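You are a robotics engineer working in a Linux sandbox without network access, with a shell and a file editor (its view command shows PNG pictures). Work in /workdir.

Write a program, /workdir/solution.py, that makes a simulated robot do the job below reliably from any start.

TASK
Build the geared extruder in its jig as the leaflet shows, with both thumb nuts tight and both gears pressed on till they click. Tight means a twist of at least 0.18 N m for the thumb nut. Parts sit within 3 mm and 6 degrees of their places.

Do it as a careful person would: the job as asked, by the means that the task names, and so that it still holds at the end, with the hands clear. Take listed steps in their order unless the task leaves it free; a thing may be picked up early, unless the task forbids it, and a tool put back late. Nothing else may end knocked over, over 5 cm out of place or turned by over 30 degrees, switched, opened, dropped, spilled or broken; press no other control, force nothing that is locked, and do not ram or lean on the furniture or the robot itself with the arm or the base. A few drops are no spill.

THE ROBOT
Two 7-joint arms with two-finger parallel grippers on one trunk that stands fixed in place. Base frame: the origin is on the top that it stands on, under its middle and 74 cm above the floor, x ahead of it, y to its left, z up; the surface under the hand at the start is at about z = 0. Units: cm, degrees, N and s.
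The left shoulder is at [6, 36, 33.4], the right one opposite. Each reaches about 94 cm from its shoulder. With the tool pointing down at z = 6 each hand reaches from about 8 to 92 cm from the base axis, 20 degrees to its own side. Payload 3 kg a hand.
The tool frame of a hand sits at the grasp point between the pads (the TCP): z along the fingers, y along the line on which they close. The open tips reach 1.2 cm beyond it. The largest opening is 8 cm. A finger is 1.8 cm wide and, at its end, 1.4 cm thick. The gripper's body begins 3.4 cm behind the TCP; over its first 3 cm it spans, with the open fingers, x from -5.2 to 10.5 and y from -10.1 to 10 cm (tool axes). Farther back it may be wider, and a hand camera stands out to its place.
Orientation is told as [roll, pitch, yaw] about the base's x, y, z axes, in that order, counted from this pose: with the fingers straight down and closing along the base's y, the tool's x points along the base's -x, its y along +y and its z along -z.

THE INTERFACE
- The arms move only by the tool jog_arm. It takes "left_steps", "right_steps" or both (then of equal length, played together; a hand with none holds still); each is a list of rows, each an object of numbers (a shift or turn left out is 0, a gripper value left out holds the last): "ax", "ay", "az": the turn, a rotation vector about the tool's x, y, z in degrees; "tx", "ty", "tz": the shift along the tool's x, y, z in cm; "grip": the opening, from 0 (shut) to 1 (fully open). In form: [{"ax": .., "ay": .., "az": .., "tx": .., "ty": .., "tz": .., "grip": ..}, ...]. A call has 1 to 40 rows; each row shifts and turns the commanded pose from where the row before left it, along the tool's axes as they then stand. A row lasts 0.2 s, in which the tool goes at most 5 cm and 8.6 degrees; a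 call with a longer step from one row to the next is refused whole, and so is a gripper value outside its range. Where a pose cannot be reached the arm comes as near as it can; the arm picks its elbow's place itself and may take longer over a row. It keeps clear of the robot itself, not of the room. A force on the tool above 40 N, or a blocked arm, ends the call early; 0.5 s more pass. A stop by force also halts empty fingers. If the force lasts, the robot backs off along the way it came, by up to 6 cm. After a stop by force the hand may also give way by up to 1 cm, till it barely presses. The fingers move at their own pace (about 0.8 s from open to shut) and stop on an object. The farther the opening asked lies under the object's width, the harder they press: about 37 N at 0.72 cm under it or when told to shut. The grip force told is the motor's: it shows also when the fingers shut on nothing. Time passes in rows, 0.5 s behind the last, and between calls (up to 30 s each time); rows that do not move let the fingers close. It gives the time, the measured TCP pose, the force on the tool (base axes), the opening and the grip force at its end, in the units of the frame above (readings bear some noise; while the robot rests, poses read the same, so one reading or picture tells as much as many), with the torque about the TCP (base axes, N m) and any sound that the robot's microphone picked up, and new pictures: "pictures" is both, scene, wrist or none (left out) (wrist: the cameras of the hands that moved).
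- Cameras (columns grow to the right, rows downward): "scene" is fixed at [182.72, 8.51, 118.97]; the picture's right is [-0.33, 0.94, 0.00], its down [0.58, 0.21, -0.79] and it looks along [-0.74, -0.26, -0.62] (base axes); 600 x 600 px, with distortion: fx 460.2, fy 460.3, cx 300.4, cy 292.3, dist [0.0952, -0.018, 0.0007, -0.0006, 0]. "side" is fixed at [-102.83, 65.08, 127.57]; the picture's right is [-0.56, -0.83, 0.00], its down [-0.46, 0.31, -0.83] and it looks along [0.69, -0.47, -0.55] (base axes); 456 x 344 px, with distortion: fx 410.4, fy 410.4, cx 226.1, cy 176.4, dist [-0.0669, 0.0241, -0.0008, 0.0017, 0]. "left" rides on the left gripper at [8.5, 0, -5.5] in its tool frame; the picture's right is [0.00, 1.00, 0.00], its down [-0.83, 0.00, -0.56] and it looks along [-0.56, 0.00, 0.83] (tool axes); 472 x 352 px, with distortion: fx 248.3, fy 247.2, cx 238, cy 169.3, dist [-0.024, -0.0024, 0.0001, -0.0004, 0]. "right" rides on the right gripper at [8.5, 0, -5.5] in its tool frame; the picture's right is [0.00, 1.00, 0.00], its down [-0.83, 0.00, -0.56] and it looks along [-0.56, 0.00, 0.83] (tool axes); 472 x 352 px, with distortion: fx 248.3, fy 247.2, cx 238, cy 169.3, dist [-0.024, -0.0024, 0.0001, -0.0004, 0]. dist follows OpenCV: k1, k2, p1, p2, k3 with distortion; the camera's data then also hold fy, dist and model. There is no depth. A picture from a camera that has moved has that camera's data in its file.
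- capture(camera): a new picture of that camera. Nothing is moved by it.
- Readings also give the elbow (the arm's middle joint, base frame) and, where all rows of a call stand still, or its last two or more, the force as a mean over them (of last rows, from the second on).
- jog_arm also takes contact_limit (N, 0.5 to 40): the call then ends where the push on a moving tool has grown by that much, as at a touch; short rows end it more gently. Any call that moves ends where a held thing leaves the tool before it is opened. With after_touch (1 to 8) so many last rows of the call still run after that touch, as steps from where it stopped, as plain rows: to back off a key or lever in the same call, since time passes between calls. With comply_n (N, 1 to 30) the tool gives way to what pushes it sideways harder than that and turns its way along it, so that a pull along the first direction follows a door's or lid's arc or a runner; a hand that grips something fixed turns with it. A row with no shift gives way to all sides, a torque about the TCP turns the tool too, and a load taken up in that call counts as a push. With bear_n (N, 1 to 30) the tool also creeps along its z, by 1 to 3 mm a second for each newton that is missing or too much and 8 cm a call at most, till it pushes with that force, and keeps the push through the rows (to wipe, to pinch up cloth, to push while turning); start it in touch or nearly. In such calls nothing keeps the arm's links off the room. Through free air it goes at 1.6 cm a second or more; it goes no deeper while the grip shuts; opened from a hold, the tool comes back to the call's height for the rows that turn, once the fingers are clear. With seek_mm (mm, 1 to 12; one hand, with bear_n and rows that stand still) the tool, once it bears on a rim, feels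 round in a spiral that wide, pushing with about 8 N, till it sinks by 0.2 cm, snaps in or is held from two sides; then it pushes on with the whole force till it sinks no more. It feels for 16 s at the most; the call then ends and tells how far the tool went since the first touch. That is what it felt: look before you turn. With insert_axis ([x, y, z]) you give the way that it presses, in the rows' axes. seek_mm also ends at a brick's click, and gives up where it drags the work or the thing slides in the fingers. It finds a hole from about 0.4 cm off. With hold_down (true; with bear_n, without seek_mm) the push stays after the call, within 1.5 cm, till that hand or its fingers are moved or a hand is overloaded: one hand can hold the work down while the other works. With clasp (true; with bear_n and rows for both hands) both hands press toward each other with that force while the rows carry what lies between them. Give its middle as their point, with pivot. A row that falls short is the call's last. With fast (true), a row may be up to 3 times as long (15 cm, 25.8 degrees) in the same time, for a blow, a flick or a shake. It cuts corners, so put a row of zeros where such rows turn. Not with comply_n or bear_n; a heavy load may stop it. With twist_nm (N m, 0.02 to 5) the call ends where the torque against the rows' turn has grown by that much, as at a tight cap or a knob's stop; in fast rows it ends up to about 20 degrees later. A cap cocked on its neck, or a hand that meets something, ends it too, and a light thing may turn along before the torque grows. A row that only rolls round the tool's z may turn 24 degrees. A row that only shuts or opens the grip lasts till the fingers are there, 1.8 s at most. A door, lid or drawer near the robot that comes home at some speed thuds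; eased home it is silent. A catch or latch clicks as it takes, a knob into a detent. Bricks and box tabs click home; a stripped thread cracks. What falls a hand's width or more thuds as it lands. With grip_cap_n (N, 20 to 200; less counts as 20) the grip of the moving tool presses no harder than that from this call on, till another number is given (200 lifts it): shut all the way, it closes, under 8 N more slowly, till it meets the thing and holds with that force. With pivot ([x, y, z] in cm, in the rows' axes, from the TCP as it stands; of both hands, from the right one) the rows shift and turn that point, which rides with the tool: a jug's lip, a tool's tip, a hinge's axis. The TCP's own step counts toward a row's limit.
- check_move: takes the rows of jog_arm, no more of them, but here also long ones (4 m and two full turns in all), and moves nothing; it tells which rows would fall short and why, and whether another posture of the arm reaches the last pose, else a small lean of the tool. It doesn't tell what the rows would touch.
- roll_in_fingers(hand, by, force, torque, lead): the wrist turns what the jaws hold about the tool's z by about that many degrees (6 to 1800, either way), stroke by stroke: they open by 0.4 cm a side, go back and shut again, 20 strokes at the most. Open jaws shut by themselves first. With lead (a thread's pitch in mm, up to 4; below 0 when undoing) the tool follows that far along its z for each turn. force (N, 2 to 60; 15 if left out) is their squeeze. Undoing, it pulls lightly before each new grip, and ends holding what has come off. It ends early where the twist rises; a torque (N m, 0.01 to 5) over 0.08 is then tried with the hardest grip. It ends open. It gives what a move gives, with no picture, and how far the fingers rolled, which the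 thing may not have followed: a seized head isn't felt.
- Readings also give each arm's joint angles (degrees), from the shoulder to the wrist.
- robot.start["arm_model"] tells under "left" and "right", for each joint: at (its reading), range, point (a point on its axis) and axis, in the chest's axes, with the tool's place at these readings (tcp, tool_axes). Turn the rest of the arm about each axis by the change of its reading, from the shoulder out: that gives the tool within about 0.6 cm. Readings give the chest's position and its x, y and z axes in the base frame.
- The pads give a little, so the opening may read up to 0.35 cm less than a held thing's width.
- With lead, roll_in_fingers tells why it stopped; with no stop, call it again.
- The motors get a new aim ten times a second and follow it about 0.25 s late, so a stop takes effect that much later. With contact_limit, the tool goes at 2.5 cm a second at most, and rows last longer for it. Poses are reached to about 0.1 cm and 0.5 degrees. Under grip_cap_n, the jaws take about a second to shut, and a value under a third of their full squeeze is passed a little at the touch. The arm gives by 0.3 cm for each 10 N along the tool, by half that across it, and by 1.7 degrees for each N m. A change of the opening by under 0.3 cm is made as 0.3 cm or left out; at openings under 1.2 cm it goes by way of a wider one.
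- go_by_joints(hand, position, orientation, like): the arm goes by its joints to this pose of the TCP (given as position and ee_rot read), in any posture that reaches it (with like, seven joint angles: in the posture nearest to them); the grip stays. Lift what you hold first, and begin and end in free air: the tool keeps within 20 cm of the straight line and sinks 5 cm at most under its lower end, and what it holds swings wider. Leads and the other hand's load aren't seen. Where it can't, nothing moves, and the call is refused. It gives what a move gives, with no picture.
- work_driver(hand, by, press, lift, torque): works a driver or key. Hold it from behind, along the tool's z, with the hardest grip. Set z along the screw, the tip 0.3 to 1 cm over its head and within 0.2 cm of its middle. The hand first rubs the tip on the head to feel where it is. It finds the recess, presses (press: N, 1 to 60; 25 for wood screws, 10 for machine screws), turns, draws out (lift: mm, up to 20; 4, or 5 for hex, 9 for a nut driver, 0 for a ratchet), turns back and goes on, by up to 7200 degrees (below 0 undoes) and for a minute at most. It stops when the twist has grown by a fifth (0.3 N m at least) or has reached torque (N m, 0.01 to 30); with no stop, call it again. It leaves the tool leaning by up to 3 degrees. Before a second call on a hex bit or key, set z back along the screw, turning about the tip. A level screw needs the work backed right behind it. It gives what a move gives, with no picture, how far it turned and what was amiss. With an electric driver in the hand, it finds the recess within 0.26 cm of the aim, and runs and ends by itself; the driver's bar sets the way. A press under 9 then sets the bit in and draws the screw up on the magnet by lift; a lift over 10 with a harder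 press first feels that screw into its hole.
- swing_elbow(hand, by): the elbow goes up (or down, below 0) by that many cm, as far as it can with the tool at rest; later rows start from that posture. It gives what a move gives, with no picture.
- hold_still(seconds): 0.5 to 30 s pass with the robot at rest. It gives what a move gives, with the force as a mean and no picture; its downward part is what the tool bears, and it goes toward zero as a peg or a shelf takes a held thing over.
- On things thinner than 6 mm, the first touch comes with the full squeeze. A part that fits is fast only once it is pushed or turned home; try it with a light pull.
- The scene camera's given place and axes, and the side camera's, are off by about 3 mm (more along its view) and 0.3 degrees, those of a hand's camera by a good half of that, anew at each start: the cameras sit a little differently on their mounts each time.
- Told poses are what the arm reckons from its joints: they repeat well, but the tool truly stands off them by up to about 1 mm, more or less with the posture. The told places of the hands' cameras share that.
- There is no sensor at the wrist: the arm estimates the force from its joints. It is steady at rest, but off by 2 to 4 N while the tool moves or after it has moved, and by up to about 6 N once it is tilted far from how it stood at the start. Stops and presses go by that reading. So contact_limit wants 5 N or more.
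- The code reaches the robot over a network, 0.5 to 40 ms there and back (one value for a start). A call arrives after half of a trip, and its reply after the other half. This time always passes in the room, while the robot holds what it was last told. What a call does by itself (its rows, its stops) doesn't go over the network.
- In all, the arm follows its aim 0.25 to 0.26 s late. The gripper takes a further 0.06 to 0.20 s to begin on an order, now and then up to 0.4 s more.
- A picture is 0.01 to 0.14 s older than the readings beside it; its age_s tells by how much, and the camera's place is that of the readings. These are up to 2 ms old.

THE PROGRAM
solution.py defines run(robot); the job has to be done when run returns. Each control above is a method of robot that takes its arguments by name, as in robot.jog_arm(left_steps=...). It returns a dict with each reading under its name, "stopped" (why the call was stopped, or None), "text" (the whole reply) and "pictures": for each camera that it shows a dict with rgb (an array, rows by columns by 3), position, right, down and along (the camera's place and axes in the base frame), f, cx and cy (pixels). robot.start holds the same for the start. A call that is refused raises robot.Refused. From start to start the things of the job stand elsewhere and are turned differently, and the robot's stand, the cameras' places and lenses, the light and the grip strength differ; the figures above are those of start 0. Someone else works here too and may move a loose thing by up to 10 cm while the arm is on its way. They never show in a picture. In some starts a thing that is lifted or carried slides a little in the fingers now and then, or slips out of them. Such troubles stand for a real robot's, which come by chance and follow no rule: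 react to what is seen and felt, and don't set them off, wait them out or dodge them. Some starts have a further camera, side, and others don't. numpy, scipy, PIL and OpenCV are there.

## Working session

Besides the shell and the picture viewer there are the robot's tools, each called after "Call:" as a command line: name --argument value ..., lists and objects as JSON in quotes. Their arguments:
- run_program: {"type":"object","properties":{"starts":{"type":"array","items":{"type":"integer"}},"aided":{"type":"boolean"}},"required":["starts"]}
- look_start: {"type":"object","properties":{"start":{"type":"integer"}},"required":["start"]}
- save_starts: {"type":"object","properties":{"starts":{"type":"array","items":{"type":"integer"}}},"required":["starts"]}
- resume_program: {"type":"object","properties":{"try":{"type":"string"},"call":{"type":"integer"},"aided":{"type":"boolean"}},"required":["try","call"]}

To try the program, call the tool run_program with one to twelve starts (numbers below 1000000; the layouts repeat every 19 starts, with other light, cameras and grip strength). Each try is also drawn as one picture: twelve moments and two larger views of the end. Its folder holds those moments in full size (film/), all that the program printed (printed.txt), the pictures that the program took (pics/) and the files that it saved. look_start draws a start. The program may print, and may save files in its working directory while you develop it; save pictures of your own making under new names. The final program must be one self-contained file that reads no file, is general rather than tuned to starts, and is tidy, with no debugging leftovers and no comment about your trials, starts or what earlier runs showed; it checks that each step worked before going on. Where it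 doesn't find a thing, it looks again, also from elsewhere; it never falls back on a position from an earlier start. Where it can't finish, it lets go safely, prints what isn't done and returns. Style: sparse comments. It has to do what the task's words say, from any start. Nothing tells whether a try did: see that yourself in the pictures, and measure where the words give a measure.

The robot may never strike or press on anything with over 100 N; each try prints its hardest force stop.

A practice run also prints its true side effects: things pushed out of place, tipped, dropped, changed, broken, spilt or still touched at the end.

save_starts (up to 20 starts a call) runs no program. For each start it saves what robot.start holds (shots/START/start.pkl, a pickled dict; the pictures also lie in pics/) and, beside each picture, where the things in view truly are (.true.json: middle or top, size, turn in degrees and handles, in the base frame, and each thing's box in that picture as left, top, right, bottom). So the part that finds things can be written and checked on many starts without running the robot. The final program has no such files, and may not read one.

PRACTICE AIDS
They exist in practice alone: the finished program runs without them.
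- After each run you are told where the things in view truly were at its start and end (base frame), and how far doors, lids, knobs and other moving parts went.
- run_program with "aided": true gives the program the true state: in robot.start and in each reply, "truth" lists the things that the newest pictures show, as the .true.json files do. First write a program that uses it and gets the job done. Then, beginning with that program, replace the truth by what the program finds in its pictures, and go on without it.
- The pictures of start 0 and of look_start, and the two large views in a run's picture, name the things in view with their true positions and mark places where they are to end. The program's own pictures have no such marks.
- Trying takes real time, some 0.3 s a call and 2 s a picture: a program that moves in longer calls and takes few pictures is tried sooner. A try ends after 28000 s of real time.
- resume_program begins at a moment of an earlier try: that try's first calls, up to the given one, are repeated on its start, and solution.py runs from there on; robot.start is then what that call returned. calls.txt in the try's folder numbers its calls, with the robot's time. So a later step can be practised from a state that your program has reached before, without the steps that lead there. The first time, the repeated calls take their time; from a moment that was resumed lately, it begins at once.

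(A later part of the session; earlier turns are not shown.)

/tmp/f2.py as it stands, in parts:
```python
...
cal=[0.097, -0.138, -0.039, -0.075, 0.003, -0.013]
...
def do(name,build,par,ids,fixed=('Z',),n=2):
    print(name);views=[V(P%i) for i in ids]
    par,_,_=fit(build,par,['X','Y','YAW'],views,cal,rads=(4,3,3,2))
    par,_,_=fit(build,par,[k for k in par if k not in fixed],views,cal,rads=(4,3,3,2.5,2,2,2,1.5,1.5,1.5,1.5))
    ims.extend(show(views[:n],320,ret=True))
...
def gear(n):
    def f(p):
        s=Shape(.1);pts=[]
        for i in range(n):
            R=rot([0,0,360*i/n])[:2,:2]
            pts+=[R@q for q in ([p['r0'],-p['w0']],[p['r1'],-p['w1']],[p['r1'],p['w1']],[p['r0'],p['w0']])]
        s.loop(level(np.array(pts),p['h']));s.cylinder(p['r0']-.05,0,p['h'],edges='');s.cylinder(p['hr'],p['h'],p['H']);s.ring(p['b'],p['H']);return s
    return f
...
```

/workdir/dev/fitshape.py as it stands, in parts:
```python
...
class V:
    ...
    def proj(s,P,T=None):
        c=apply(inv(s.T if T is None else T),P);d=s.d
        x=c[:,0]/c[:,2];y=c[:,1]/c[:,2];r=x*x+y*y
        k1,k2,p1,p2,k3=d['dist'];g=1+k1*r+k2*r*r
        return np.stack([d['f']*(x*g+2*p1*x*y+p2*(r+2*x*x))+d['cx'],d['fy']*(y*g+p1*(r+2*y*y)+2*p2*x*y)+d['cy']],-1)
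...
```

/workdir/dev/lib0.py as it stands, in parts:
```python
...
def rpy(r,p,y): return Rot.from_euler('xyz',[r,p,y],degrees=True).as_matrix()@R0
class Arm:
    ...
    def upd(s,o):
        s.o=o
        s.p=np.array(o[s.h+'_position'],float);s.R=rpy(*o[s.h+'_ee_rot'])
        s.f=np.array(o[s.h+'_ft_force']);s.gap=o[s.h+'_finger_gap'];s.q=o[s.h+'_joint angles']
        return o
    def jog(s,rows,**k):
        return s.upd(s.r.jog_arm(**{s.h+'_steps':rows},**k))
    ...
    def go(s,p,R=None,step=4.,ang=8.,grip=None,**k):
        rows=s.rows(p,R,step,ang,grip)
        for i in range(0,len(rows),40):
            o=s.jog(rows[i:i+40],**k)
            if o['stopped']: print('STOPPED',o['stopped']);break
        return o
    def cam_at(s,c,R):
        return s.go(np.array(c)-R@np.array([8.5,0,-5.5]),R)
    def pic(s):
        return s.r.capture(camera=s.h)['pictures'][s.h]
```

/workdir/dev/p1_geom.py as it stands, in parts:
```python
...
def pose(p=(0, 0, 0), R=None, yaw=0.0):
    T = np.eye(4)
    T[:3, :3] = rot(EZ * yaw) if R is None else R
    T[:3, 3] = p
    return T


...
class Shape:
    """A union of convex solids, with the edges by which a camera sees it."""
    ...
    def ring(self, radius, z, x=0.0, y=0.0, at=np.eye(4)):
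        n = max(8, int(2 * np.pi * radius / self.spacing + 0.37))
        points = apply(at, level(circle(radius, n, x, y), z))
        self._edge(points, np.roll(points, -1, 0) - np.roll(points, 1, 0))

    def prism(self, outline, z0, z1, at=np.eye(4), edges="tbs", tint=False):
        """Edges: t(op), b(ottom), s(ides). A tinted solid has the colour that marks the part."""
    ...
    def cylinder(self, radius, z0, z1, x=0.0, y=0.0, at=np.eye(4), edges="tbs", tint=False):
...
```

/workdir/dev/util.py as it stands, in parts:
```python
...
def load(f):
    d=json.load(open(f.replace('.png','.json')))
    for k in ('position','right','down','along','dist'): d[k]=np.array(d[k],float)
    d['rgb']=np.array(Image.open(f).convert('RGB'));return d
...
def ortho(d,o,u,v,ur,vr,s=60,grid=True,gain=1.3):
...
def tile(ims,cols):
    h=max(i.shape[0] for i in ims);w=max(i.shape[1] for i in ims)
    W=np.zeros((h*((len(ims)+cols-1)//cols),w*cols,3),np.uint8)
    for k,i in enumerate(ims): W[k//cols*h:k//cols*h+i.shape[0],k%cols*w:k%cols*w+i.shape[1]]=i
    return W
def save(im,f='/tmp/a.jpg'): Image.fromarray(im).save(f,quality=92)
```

View /tmp/a.jpg

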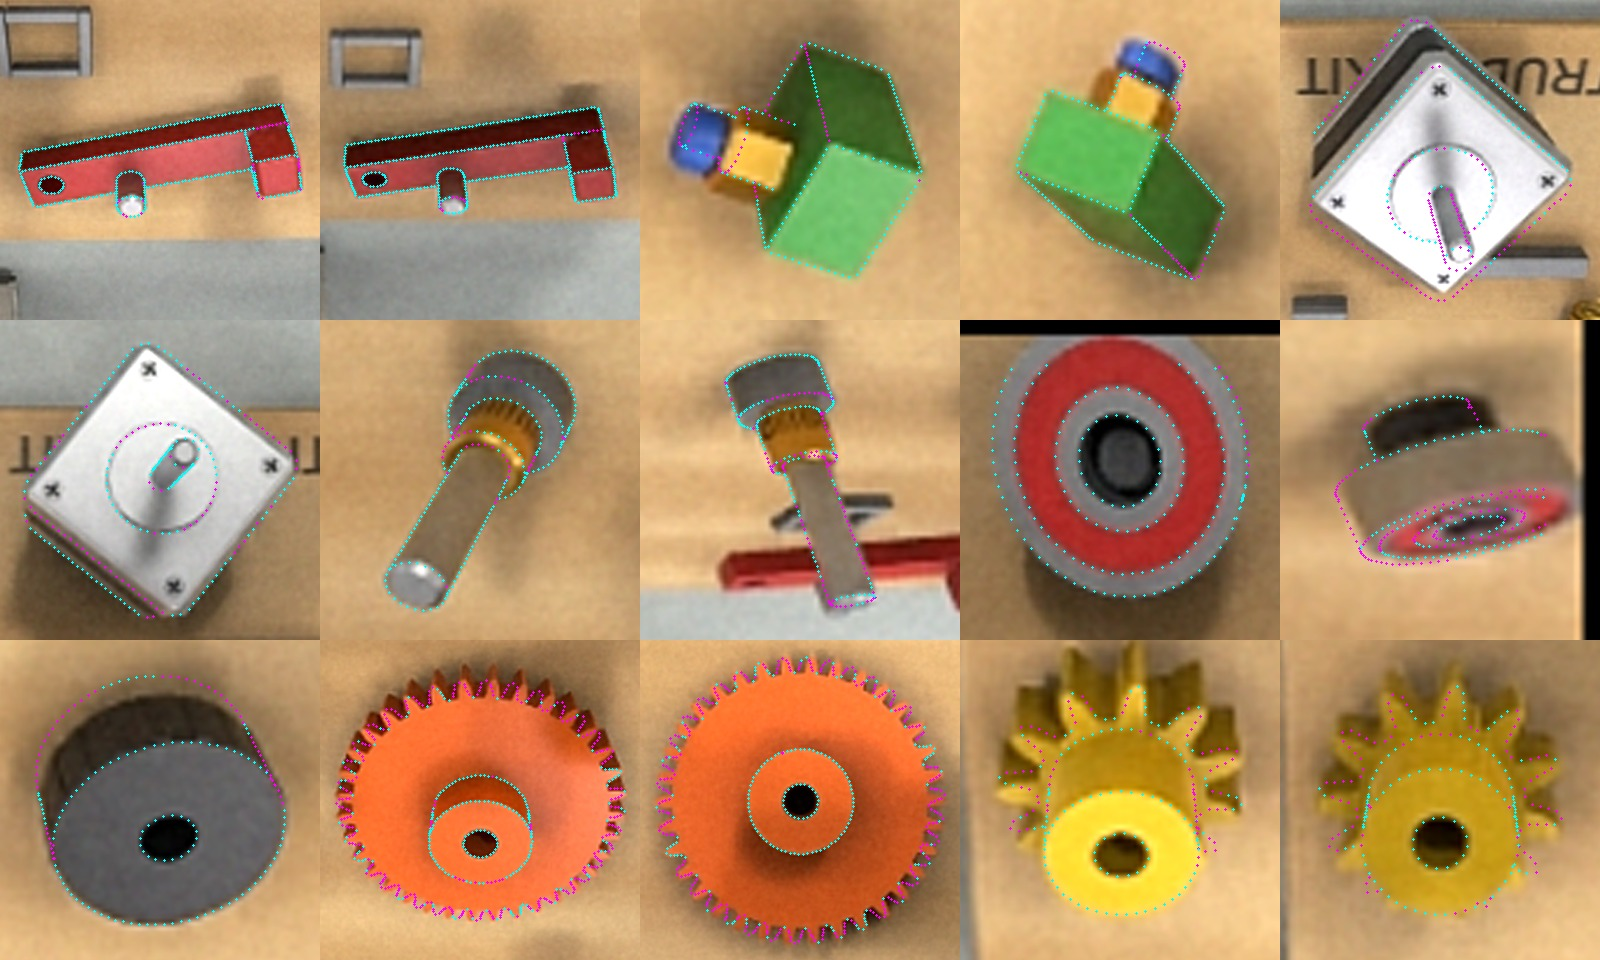

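```bash
cd /workdir; cat > /tmp/f3.py <<'E'
exec(open('/tmp/f2.py').read().split("def arm")[0])
exec("def gear"+open('/tmp/f2.py').read().split("def gear")[1].split("for n in (36")[0])
for i,c0,r,ch,ns in ((65,(29.53,-10.862),3.4,1,range(34,43)),(74,(15.52,-12.6),1.08,2,range(9,15))):
  v=V(P%i);v.T=v.T0@pose(cal[:3],rot(cal[3:]));a=np.arange(720)*np.pi/360;uv=v.proj(np.c_[c0[0]+r*np.cos(a),c0[1]+r*np.sin(a),1.7+0*a]).astype(np.float32)
  pr=cv2.remap(v.im,uv[None,:,0],uv[None,:,1],1)[0,:,ch];cs=[((pr*np.exp(1j*n*a)).mean(),n) for n in ns];c,n=max(cs,key=lambda t:abs(t[0]));ph=np.degrees(np.angle(-c))/n;print(n,abs(c),ph)
  if i==65: do('large',gear(n),dict(X=29.5,Y=-10.8,Z=.74,YAW=ph,r0=3.2,r1=3.6,w0=.17,w1=.06,h=.9,hr=1.2,H=2.1,b=.42),(63,65,60,4))
  else: do('small',gear(n),dict(X=15.5,Y=-12.6,Z=.74,YAW=ph,r0=.88,r1=1.26,w0=.15,w1=.05,h=.9,hr=.75,H=2.1,b=.27),(72,74,70,63,65))
def motor(p):
    s=Shape(.15);a=p['a'];c=a-p['c']
    s.prism(np.array([[a,-c],[a,c],[c,a],[-c,a],[-a,c],[-a,-c],[-c,-a],[c,-a]]),0,p['h'],edges='tb');s.cylinder(p['br'],p['h'],p['bh'],edges='t');s.cylinder(p['sr'],p['bh'],p['sh']);return s
do('motor',motor,dict(X=72.55,Y=12.93,Z=.76,YAW=51.2,a=2.1,c=.2,h=3.4,br=1.1,bh=3.6,sr=.25,sh=6.4),(56,54,17),n=3)
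def nut(p):
    s=Shape(.1);s.cylinder(p['r'],p['z0'],p['h']);s.ring(p['b'],p['h']);return s
do('nut',nut,dict(X=22.8,Y=-.9,Z=.72,YAW=0,r=1.3,z0=.4,h=1.5,b=.33),(70,68,4),n=1)
X,Y,Z=np.eye(3)
def o(i,z,xr,yr,s):
    v=V(P%i);T=v.T0@pose(cal[:3],rot(cal[3:]));d=dict(v.d,position=T[:3,3],right=T[:3,0],down=T[:3,1],along=T[:3,2]);import util
    return util.ortho(d,[47.73,5.9,z],X,Y,xr,yr,s)
A=tile(ims,4)
B=tile([o(8,1.2,(12,32),(-20,5),30),o(4,1.2,(-28,-8),(-20,5),30),o(6,2.3,(-9,9),(-20,5),30)],3)
save(tile([A,B],1))
E
python3 /tmp/f3.py | grep -v '^cal' | tr -d "'"
```

```text
34 2.299033032111199 -4.949451365874512
large
{X: 29.528, Y: -10.867, Z: 0.74, YAW: -4.788, r0: 3.2, r1: 3.6, w0: 0.17, w1: 0.06, h: 0.9, hr: 1.2, H: 2.1, b: 0.42}
{X: 29.537, Y: -10.866, Z: 0.74, YAW: -4.847, r0: 3.165, r1: 3.521, w0: 0.122, w1: 0.237, h: 1.015, hr: 1.196, H: 2.11, b: 0.394}
10 2.9217166042843674 -8.096815596329709
small
{X: 15.508, Y: -12.602, Z: 0.74, YAW: -8.782, r0: 0.88, r1: 1.26, w0: 0.15, w1: 0.05, h: 0.9, hr: 0.75, H: 2.1, b: 0.27}
{X: 15.515, Y: -12.603, Z: 0.74, YAW: -9.641, r0: 0.901, r1: 1.257, w0: 0.134, w1: 0.072, h: 0.974, hr: 0.748, H: 2.092, b: 0.261}
motor
{X: 72.526, Y: 12.957, Z: 0.76, YAW: 52.004, a: 2.1, c: 0.2, h: 3.4, br: 1.1, bh: 3.6, sr: 0.25, sh: 6.4}
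{X: 72.541, Y: 12.961, Z: 0.76, YAW: 51.814, a: 2.104, c: 0.239, h: 3.256, br: 1.115, bh: 3.786, sr: 0.244, sh: 6.326}
nut
{X: 22.827, Y: -0.958, Z: 0.72, YAW: -0.0, r: 1.3, z0: 0.4, h: 1.5, b: 0.33}
{X: 22.826, Y: -0.958, Z: 0.72, YAW: -0.0, r: 1.303, z0: 0.49, h: 1.488, b: 0.318}
```

View /tmp/a.jpg

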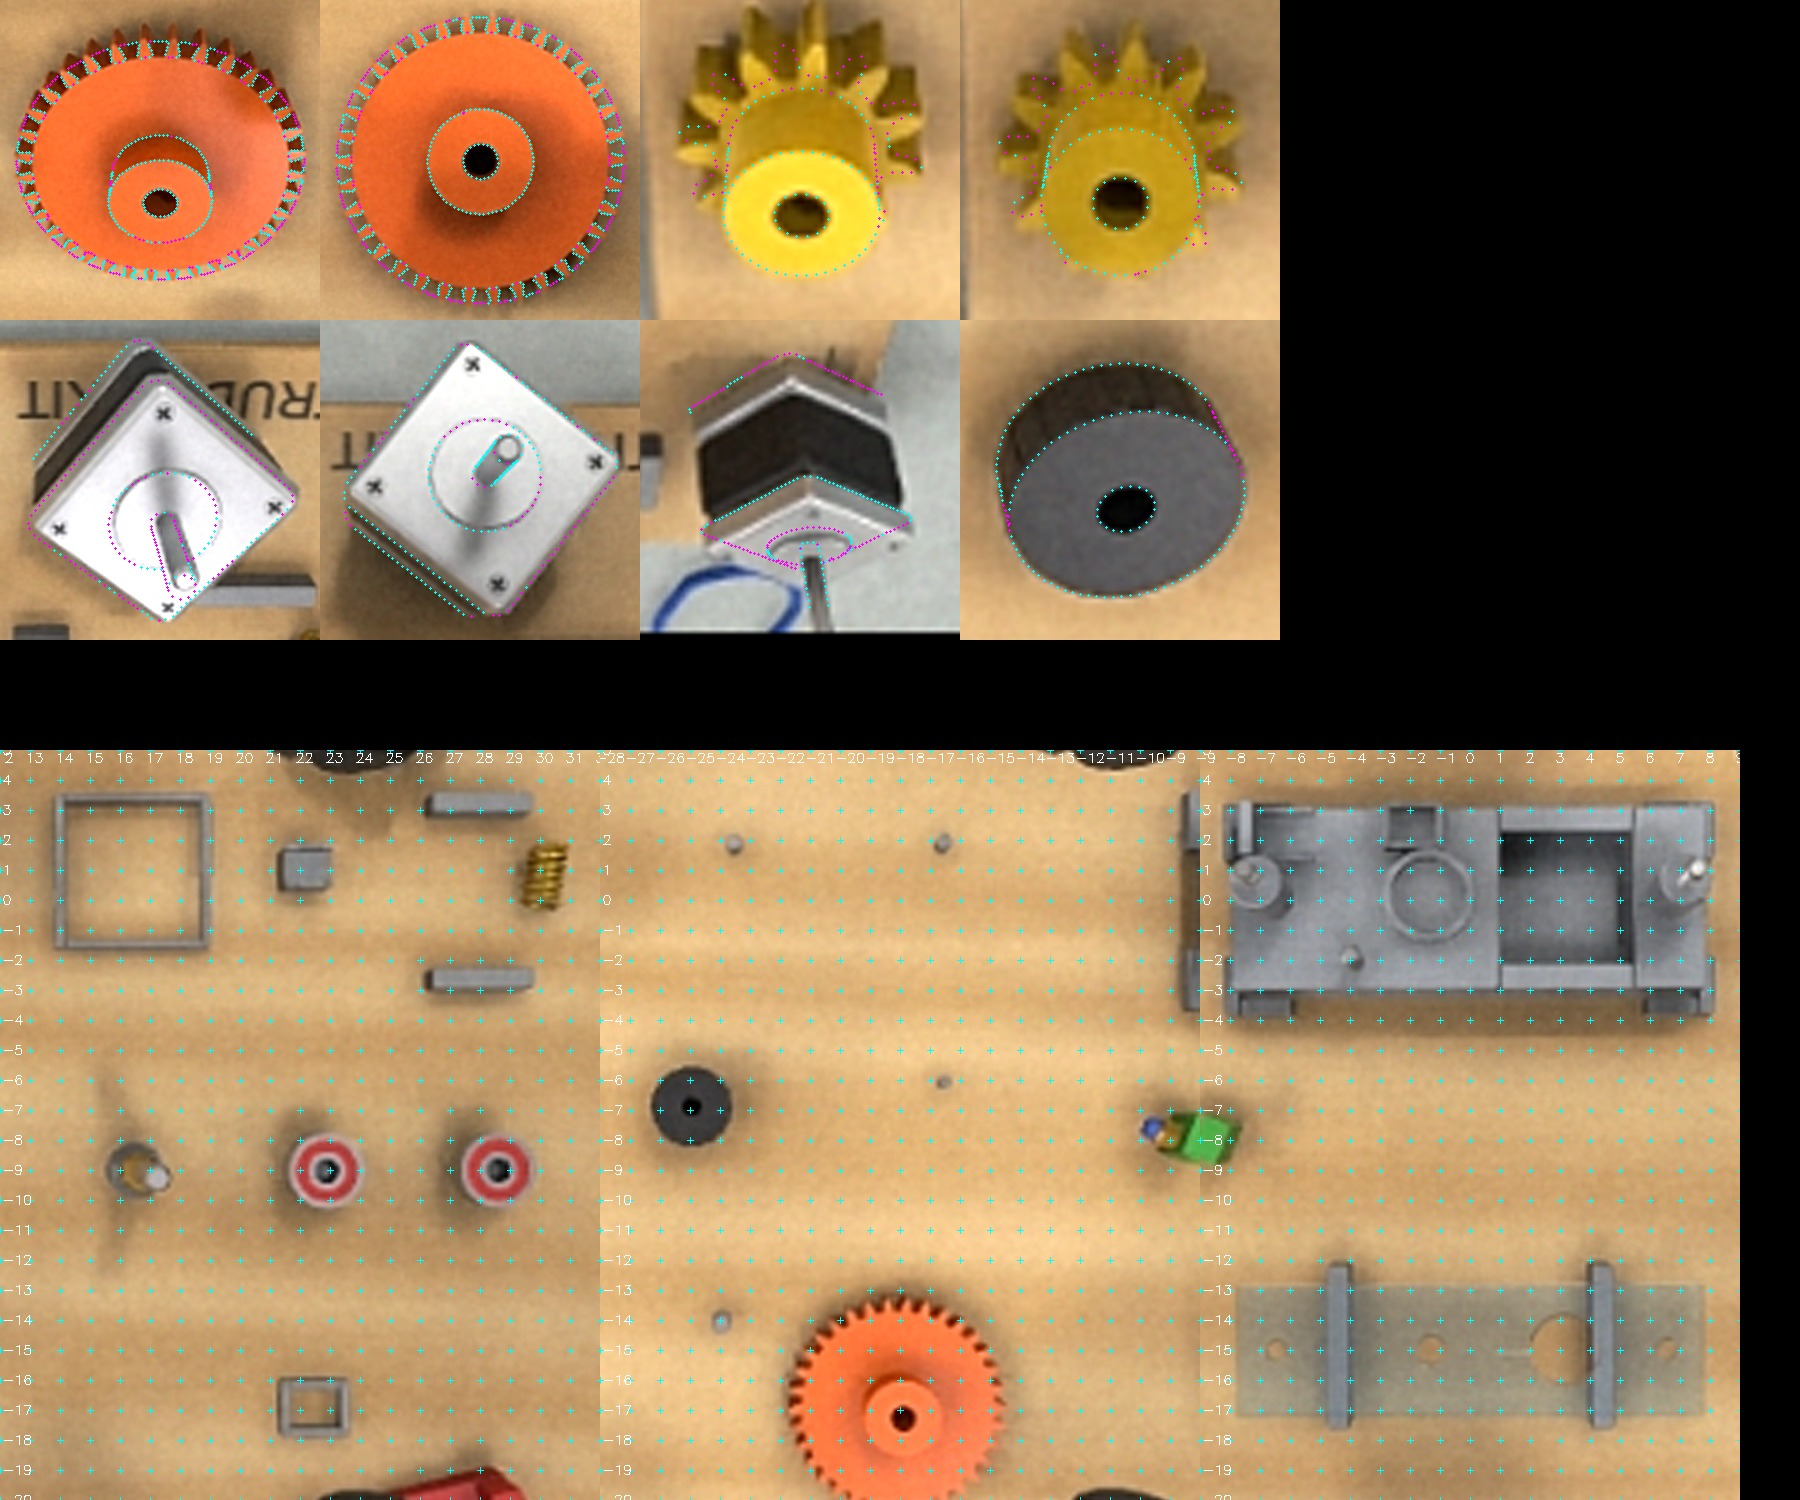

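```bash
cd /workdir
cat > dev/t3.py <<'E'
def run(robot):
    L=Arm(robot,'left');Rr=Arm(robot,'right')
    Rr.go([50,-29,42])
    L.go([45,17,36],rpy(0,0,0))
    Rr.cam_at([45,-14,39],rpy(0,-56,90));print(Rr.p,Rr.q)
    log=[]
    def shot():
        robot.hold_still(seconds=.5);L.jog([{}]);p=Rr.pic();log.append((p,L.p,L.R,L.gap));print(L.p,L.gap,L.q)
    shot()
    L.go([45,8,36],rpy(0,0,-90));shot()
    L.go([45,2,38],rpy(0,0,-90),grip=.3);shot()
    L.go([45,10,38],rpy(0,0,-135));shot()
    L.go([45,10,38],rpy(0,0,-180));shot()
    L.go([45,10,40],rpy(0,0,-90))
    L.go([45,4,40],rpy(0,-80,-90));shot()
    L.go([45,20,30],rpy(0,0,0))
    own=[]
    for g in (1,.75,.5,.25,0):
        L.jog([{'grip':g}]);own.append((L.pic(),L.gap));print(L.gap,L.o['left_grasp_force'])
    pickle.dump((log,own),open('log.pkl','wb'))
    L.go([60,25,4],rpy(0,0,0))
    for i in range(3): print(L.o['clock'],L.p,L.o['left_ee_rot'],L.f);L.upd(robot.hold_still(seconds=.5))
    for i in range(2): L.go([60,25,4],rpy(0,0,0));print(L.o['clock'],L.p,L.o['left_ee_rot'],L.f)
    for g,st in ((0,.1),(1,.3)):
        L.jog([{'grip':g}])
        o=L.jog([{'tz':st}]*int(3.5/st),contact_limit=6);print(o['stopped'],L.p,L.f)
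        L.jog([{}]*2);print(L.p,L.f)
        for i in range(4): L.jog([{'tz':-.1},{},{}]);print(L.p,L.f)
        L.go([60,25,4],rpy(0,0,0))
    print({k:v for k,v in o.items() if k not in('truth','text')})
    print(robot.check_move(left_steps=[{'tx':-20},{'tx':-20}]))
E
cat dev/lib0.py dev/t3.py > solution.py
```

```text
(no output)
```

Call:
run_program --starts '[0]'

```text
start 0: the program ran to its end; ended at 70 s after 61 calls; force stops 0; side effects: none; picture: runs/004_start0/film.png
truly, at the start (base frame, cm): extruder motor middle [72.5, 13.0, 4.0], turned -129.0 degrees; sealed bearing middle [75.7, -3.0, 2.0], turned 180.0 degrees; drive shaft middle [64.2, -3.0, 3.4], turned 180.0 degrees; idler arm middle [73.0, -14.5, 1.8], turned 103.0 degrees; sealed bearing middle [70.2, -3.0, 2.0], turned 180.0 degrees; idler spring middle [77.8, 6.7, 1.4], turned -98.0 degrees; filament guide middle [38.6, -1.7, 1.8], turned -112.0 degrees; cover plate middle [47.7, -9.0, 2.1], turned -180.0 degrees; thumb nut middle [14.9, 1.4, 1.6], turned 125.0 degrees; thumb nut middle [22.8, -0.8, 1.6], turned 141.0 degrees; small gear middle [15.5, -12.4, 1.9], turned 83.0 degrees; large gear middle [29.5, -10.7, 1.9], turned -111.0 degrees; extruder leaflet middle [47.5, -30.2, 13.3], turned 180.0 degrees; extruder frame middle [47.7, 6.0, 3.6], turned -180.0 degrees; extruder kit board middle [47.7, -1.5, 1.0], turned -180.0 degrees
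truly, at the end (base frame, cm): extruder motor middle [72.5, 13.0, 4.0], turned -129.0 degrees; sealed bearing middle [75.7, -3.0, 2.0], turned 180.0 degrees; drive shaft middle [64.2, -3.0, 3.4], turned 180.0 degrees; idler arm middle [73.0, -14.5, 1.8], turned 103.0 degrees; sealed bearing middle [70.2, -3.0, 2.0], turned 180.0 degrees; idler spring middle [77.8, 6.7, 1.4], turned -98.0 degrees; filament guide middle [38.6, -1.7, 1.8], turned -112.0 degrees; cover plate middle [47.7, -9.0, 2.1], turned -180.0 degrees; thumb nut middle [14.9, 1.4, 1.6], turned 125.0 degrees; thumb nut middle [22.8, -0.8, 1.6], turned 141.0 degrees; small gear middle [15.5, -12.4, 1.9], turned 83.0 degrees; large gear middle [29.5, -10.7, 1.9], turned -111.0 degrees; extruder frame middle [47.7, 6.0, 3.6], turned -180.0 degrees; extruder kit board middle [47.7, -1.5, 1.0], turned -180.0 degrees; blue network lead middle [93.0, 12.8, 0.3]; white network lead middle [93.0, 6.0, 0.3]
2.5 [59.89 24.86  3.89] [0.1, 0.1, 0.1] [-1.9  0.  -0.2]
43.5 [59.89 24.86  3.89] [0.1, 0.1, 0.1] [-2.   0.  -0.1]
45.2 [60.06 25.01  4.02] [0.0, 0.1, 0.1] [-0.4 -1.3  1.4]
46.0 [59.97 25.03  3.99] [-0.3, -0.1, -0.2] [-0.6 -1.3  0.5]
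stopped in row 30 (left hand): the force on the tool changed by as much as was asked; the commanded pose now lies on the row's line, as far along as the tool got [59.96 25.05  1.26] [0.4 0.2 1.7]
[59.97 25.06  1.26] [0.6 0.3 1.3]
[59.97 24.95  1.36] [0.3 0.6 1.3]
[59.98 24.94  1.45] [ 0.   0.4 -0.7]
[59.99 24.94  1.54] [-0.1  0.4 -0.8]
[59.97 24.95  1.62] [ 0.8 -0.9 -1.1]
stopped in row 11 (left hand): the force on the tool changed by as much as was asked; the commanded pose now lies on the row's line, as far along as the tool got [60.   25.02  1.28] [-0.7  0.   1.4]
[60.   25.03  1.28] [-0.7 -0.3  1.3]
[60.   25.03  1.37] [-1.1  0.2  0.3]
[60.01 25.04  1.5 ] [-0.5  0.6 -1.1]
[59.99 25.02  1.57] [-0.9 -0.2 -1.3]
[60.   25.03  1.66] [ 0.6 -0.8 -1.1]
{'stopped': "stopped in row 11 (left hand): the force on the tool changed by as much as was asked; the commanded pose now lies on the row's line, as far along as the tool got", 'clock': 63.4, 'left_position': [60.0, 25.02, 1.28], 'left_ee_rot': [0.1, 0.1, -0.2], 'left_ft_force': [-0.7, 0.0, 1.4], 'left_wrist_torque': [-0.05, 0.02, 0.14], 'left_finger_gap': 8.0, 'left_grasp_force': 0.0, 'left_joint angles': [-3.6, 35.6, 13.0, 123.5, -20.0, 22.9, 25.4], 'left_elbow': [30.99, 35.7, 54.4], 'right_position': [45.08, -4.76, 43.08], 'right_ee_rot': [0.0, -55.9, 90.0], 'right_ft_force': [3.5, -0.2, -1.5], 'right_wrist_torque': [-0.02, 0.09, 0.29], 'right_finger_gap': 8.0, 'right_grasp_force': 0.1, 'right_joint angles': [50.8, -23.9, -21.1, 139.4, 57.7, 46.9, -96.3], 'right_elbow': [4.7, -42.29, 65.41], "left joints allow a turn about the tool's z of": [260.0, -150.0], 'chest position': [0.0, -0.0, 33.42], 'chest axes': [[1.0, 0.0, 0.0], [0.0, 1.0, 0.0], [0.0, 0.0, 1.0]], 'stopped in row 11 (left hand)': "the force on the tool changed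 by as much as was asked; the commanded pose now lies on the row's line, as far along as the tool got", 'pictures': {}}
{'stopped': None, 'text': 'left hand would fall short: row 2 (row 2: the arm is stretched; short by 14.5 cm and 0.0 degrees; no clear posture reaches the last pose from here)', 'left hand would fall short': 'row 2 (row 2: the arm is stretched; short by 14.5 cm and 0.0 degrees; no clear posture reaches the last pose from here)', 'pictures': {}}
```

```bash
cd /workdir; head -16 runs/004_start0/printed.txt; cat > /tmp/o.py <<'E'
import sys,pickle;sys.path.insert(0,'dev')
from util import *
log,own=pickle.load(open('runs/004_start0/log.pkl','rb'))
def o(i,ax,ur,vr,s,off=(0,0,0)):
    d,p,R,g=log[i];return ortho(d,p+R@off,R[:,ax],-R[:,2],ur,vr,s,gain=1.1)
A=tile([o(0,0,(-10,15),(-3,19),28),o(1,1,(-14,14),(-3,19),28),cv2.resize(log[3][0]['rgb'][::-1,::-1][:,100:380],None,fx=1.75,fy=1.75)],3)[:,:1960+100]
B=tile([o(0,0,(-3,3),(-2,5),75,(0,-4.7,0)),o(2,1,(-4.5,4.5),(-2,5),75,(-.9,0,0)),cv2.resize(log[5][0]['rgb'][::-1,::-1],None,fx=1.45,fy=1.45)],3)
save(tile([A,B],1))
E
python3 /tmp/o.py
```

```text
[45.09 -4.67 43.08] [50.9, -23.8, -21.2, 139.3, 57.7, 47.0, -96.5]
[45.   17.02 35.98] 8.0 [12.3, -21.6, 12.5, 136.7, 5.1, 64.4, 21.8]
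[44.95  7.96 35.98] 8.0 [26.7, -12.9, 8.5, 128.6, 1.9, 64.2, -56.0]
[44.99  1.99 38.09] 2.36 [28.7, -7.4, 11.9, 119.7, 1.8, 67.3, -50.3]
[45.01 10.03 38.03] 2.36 [29.4, -15.6, 4.0, 128.4, 1.1, 67.1, -102.2]
[45.02 10.05 38.03] 2.36 [34.2, -15.4, -0.5, 128.2, -0.2, 67.4, -145.9]
[45.06  4.02 40.01] 2.36 [41.6, -17.1, -18.7, 144.1, 92.4, 62.1, -127.2]
8.0 0.1
6.01 0.1
4.0 0.0
2.01 0.1
0.0 28.4
41.5 [59.91 24.86  3.92] [0.0, 0.2, 0.1] [-2.   0.4 -0.4]
42.5 [59.89 24.86  3.89] [0.1, 0.1, 0.1] [-1.9  0.  -0.2]
43.5 [59.89 24.86  3.89] [0.1, 0.1, 0.1] [-2.   0.  -0.1]
45.2 [60.06 25.01  4.02] [0.0, 0.1, 0.1] [-0.4 -1.3  1.4]
```

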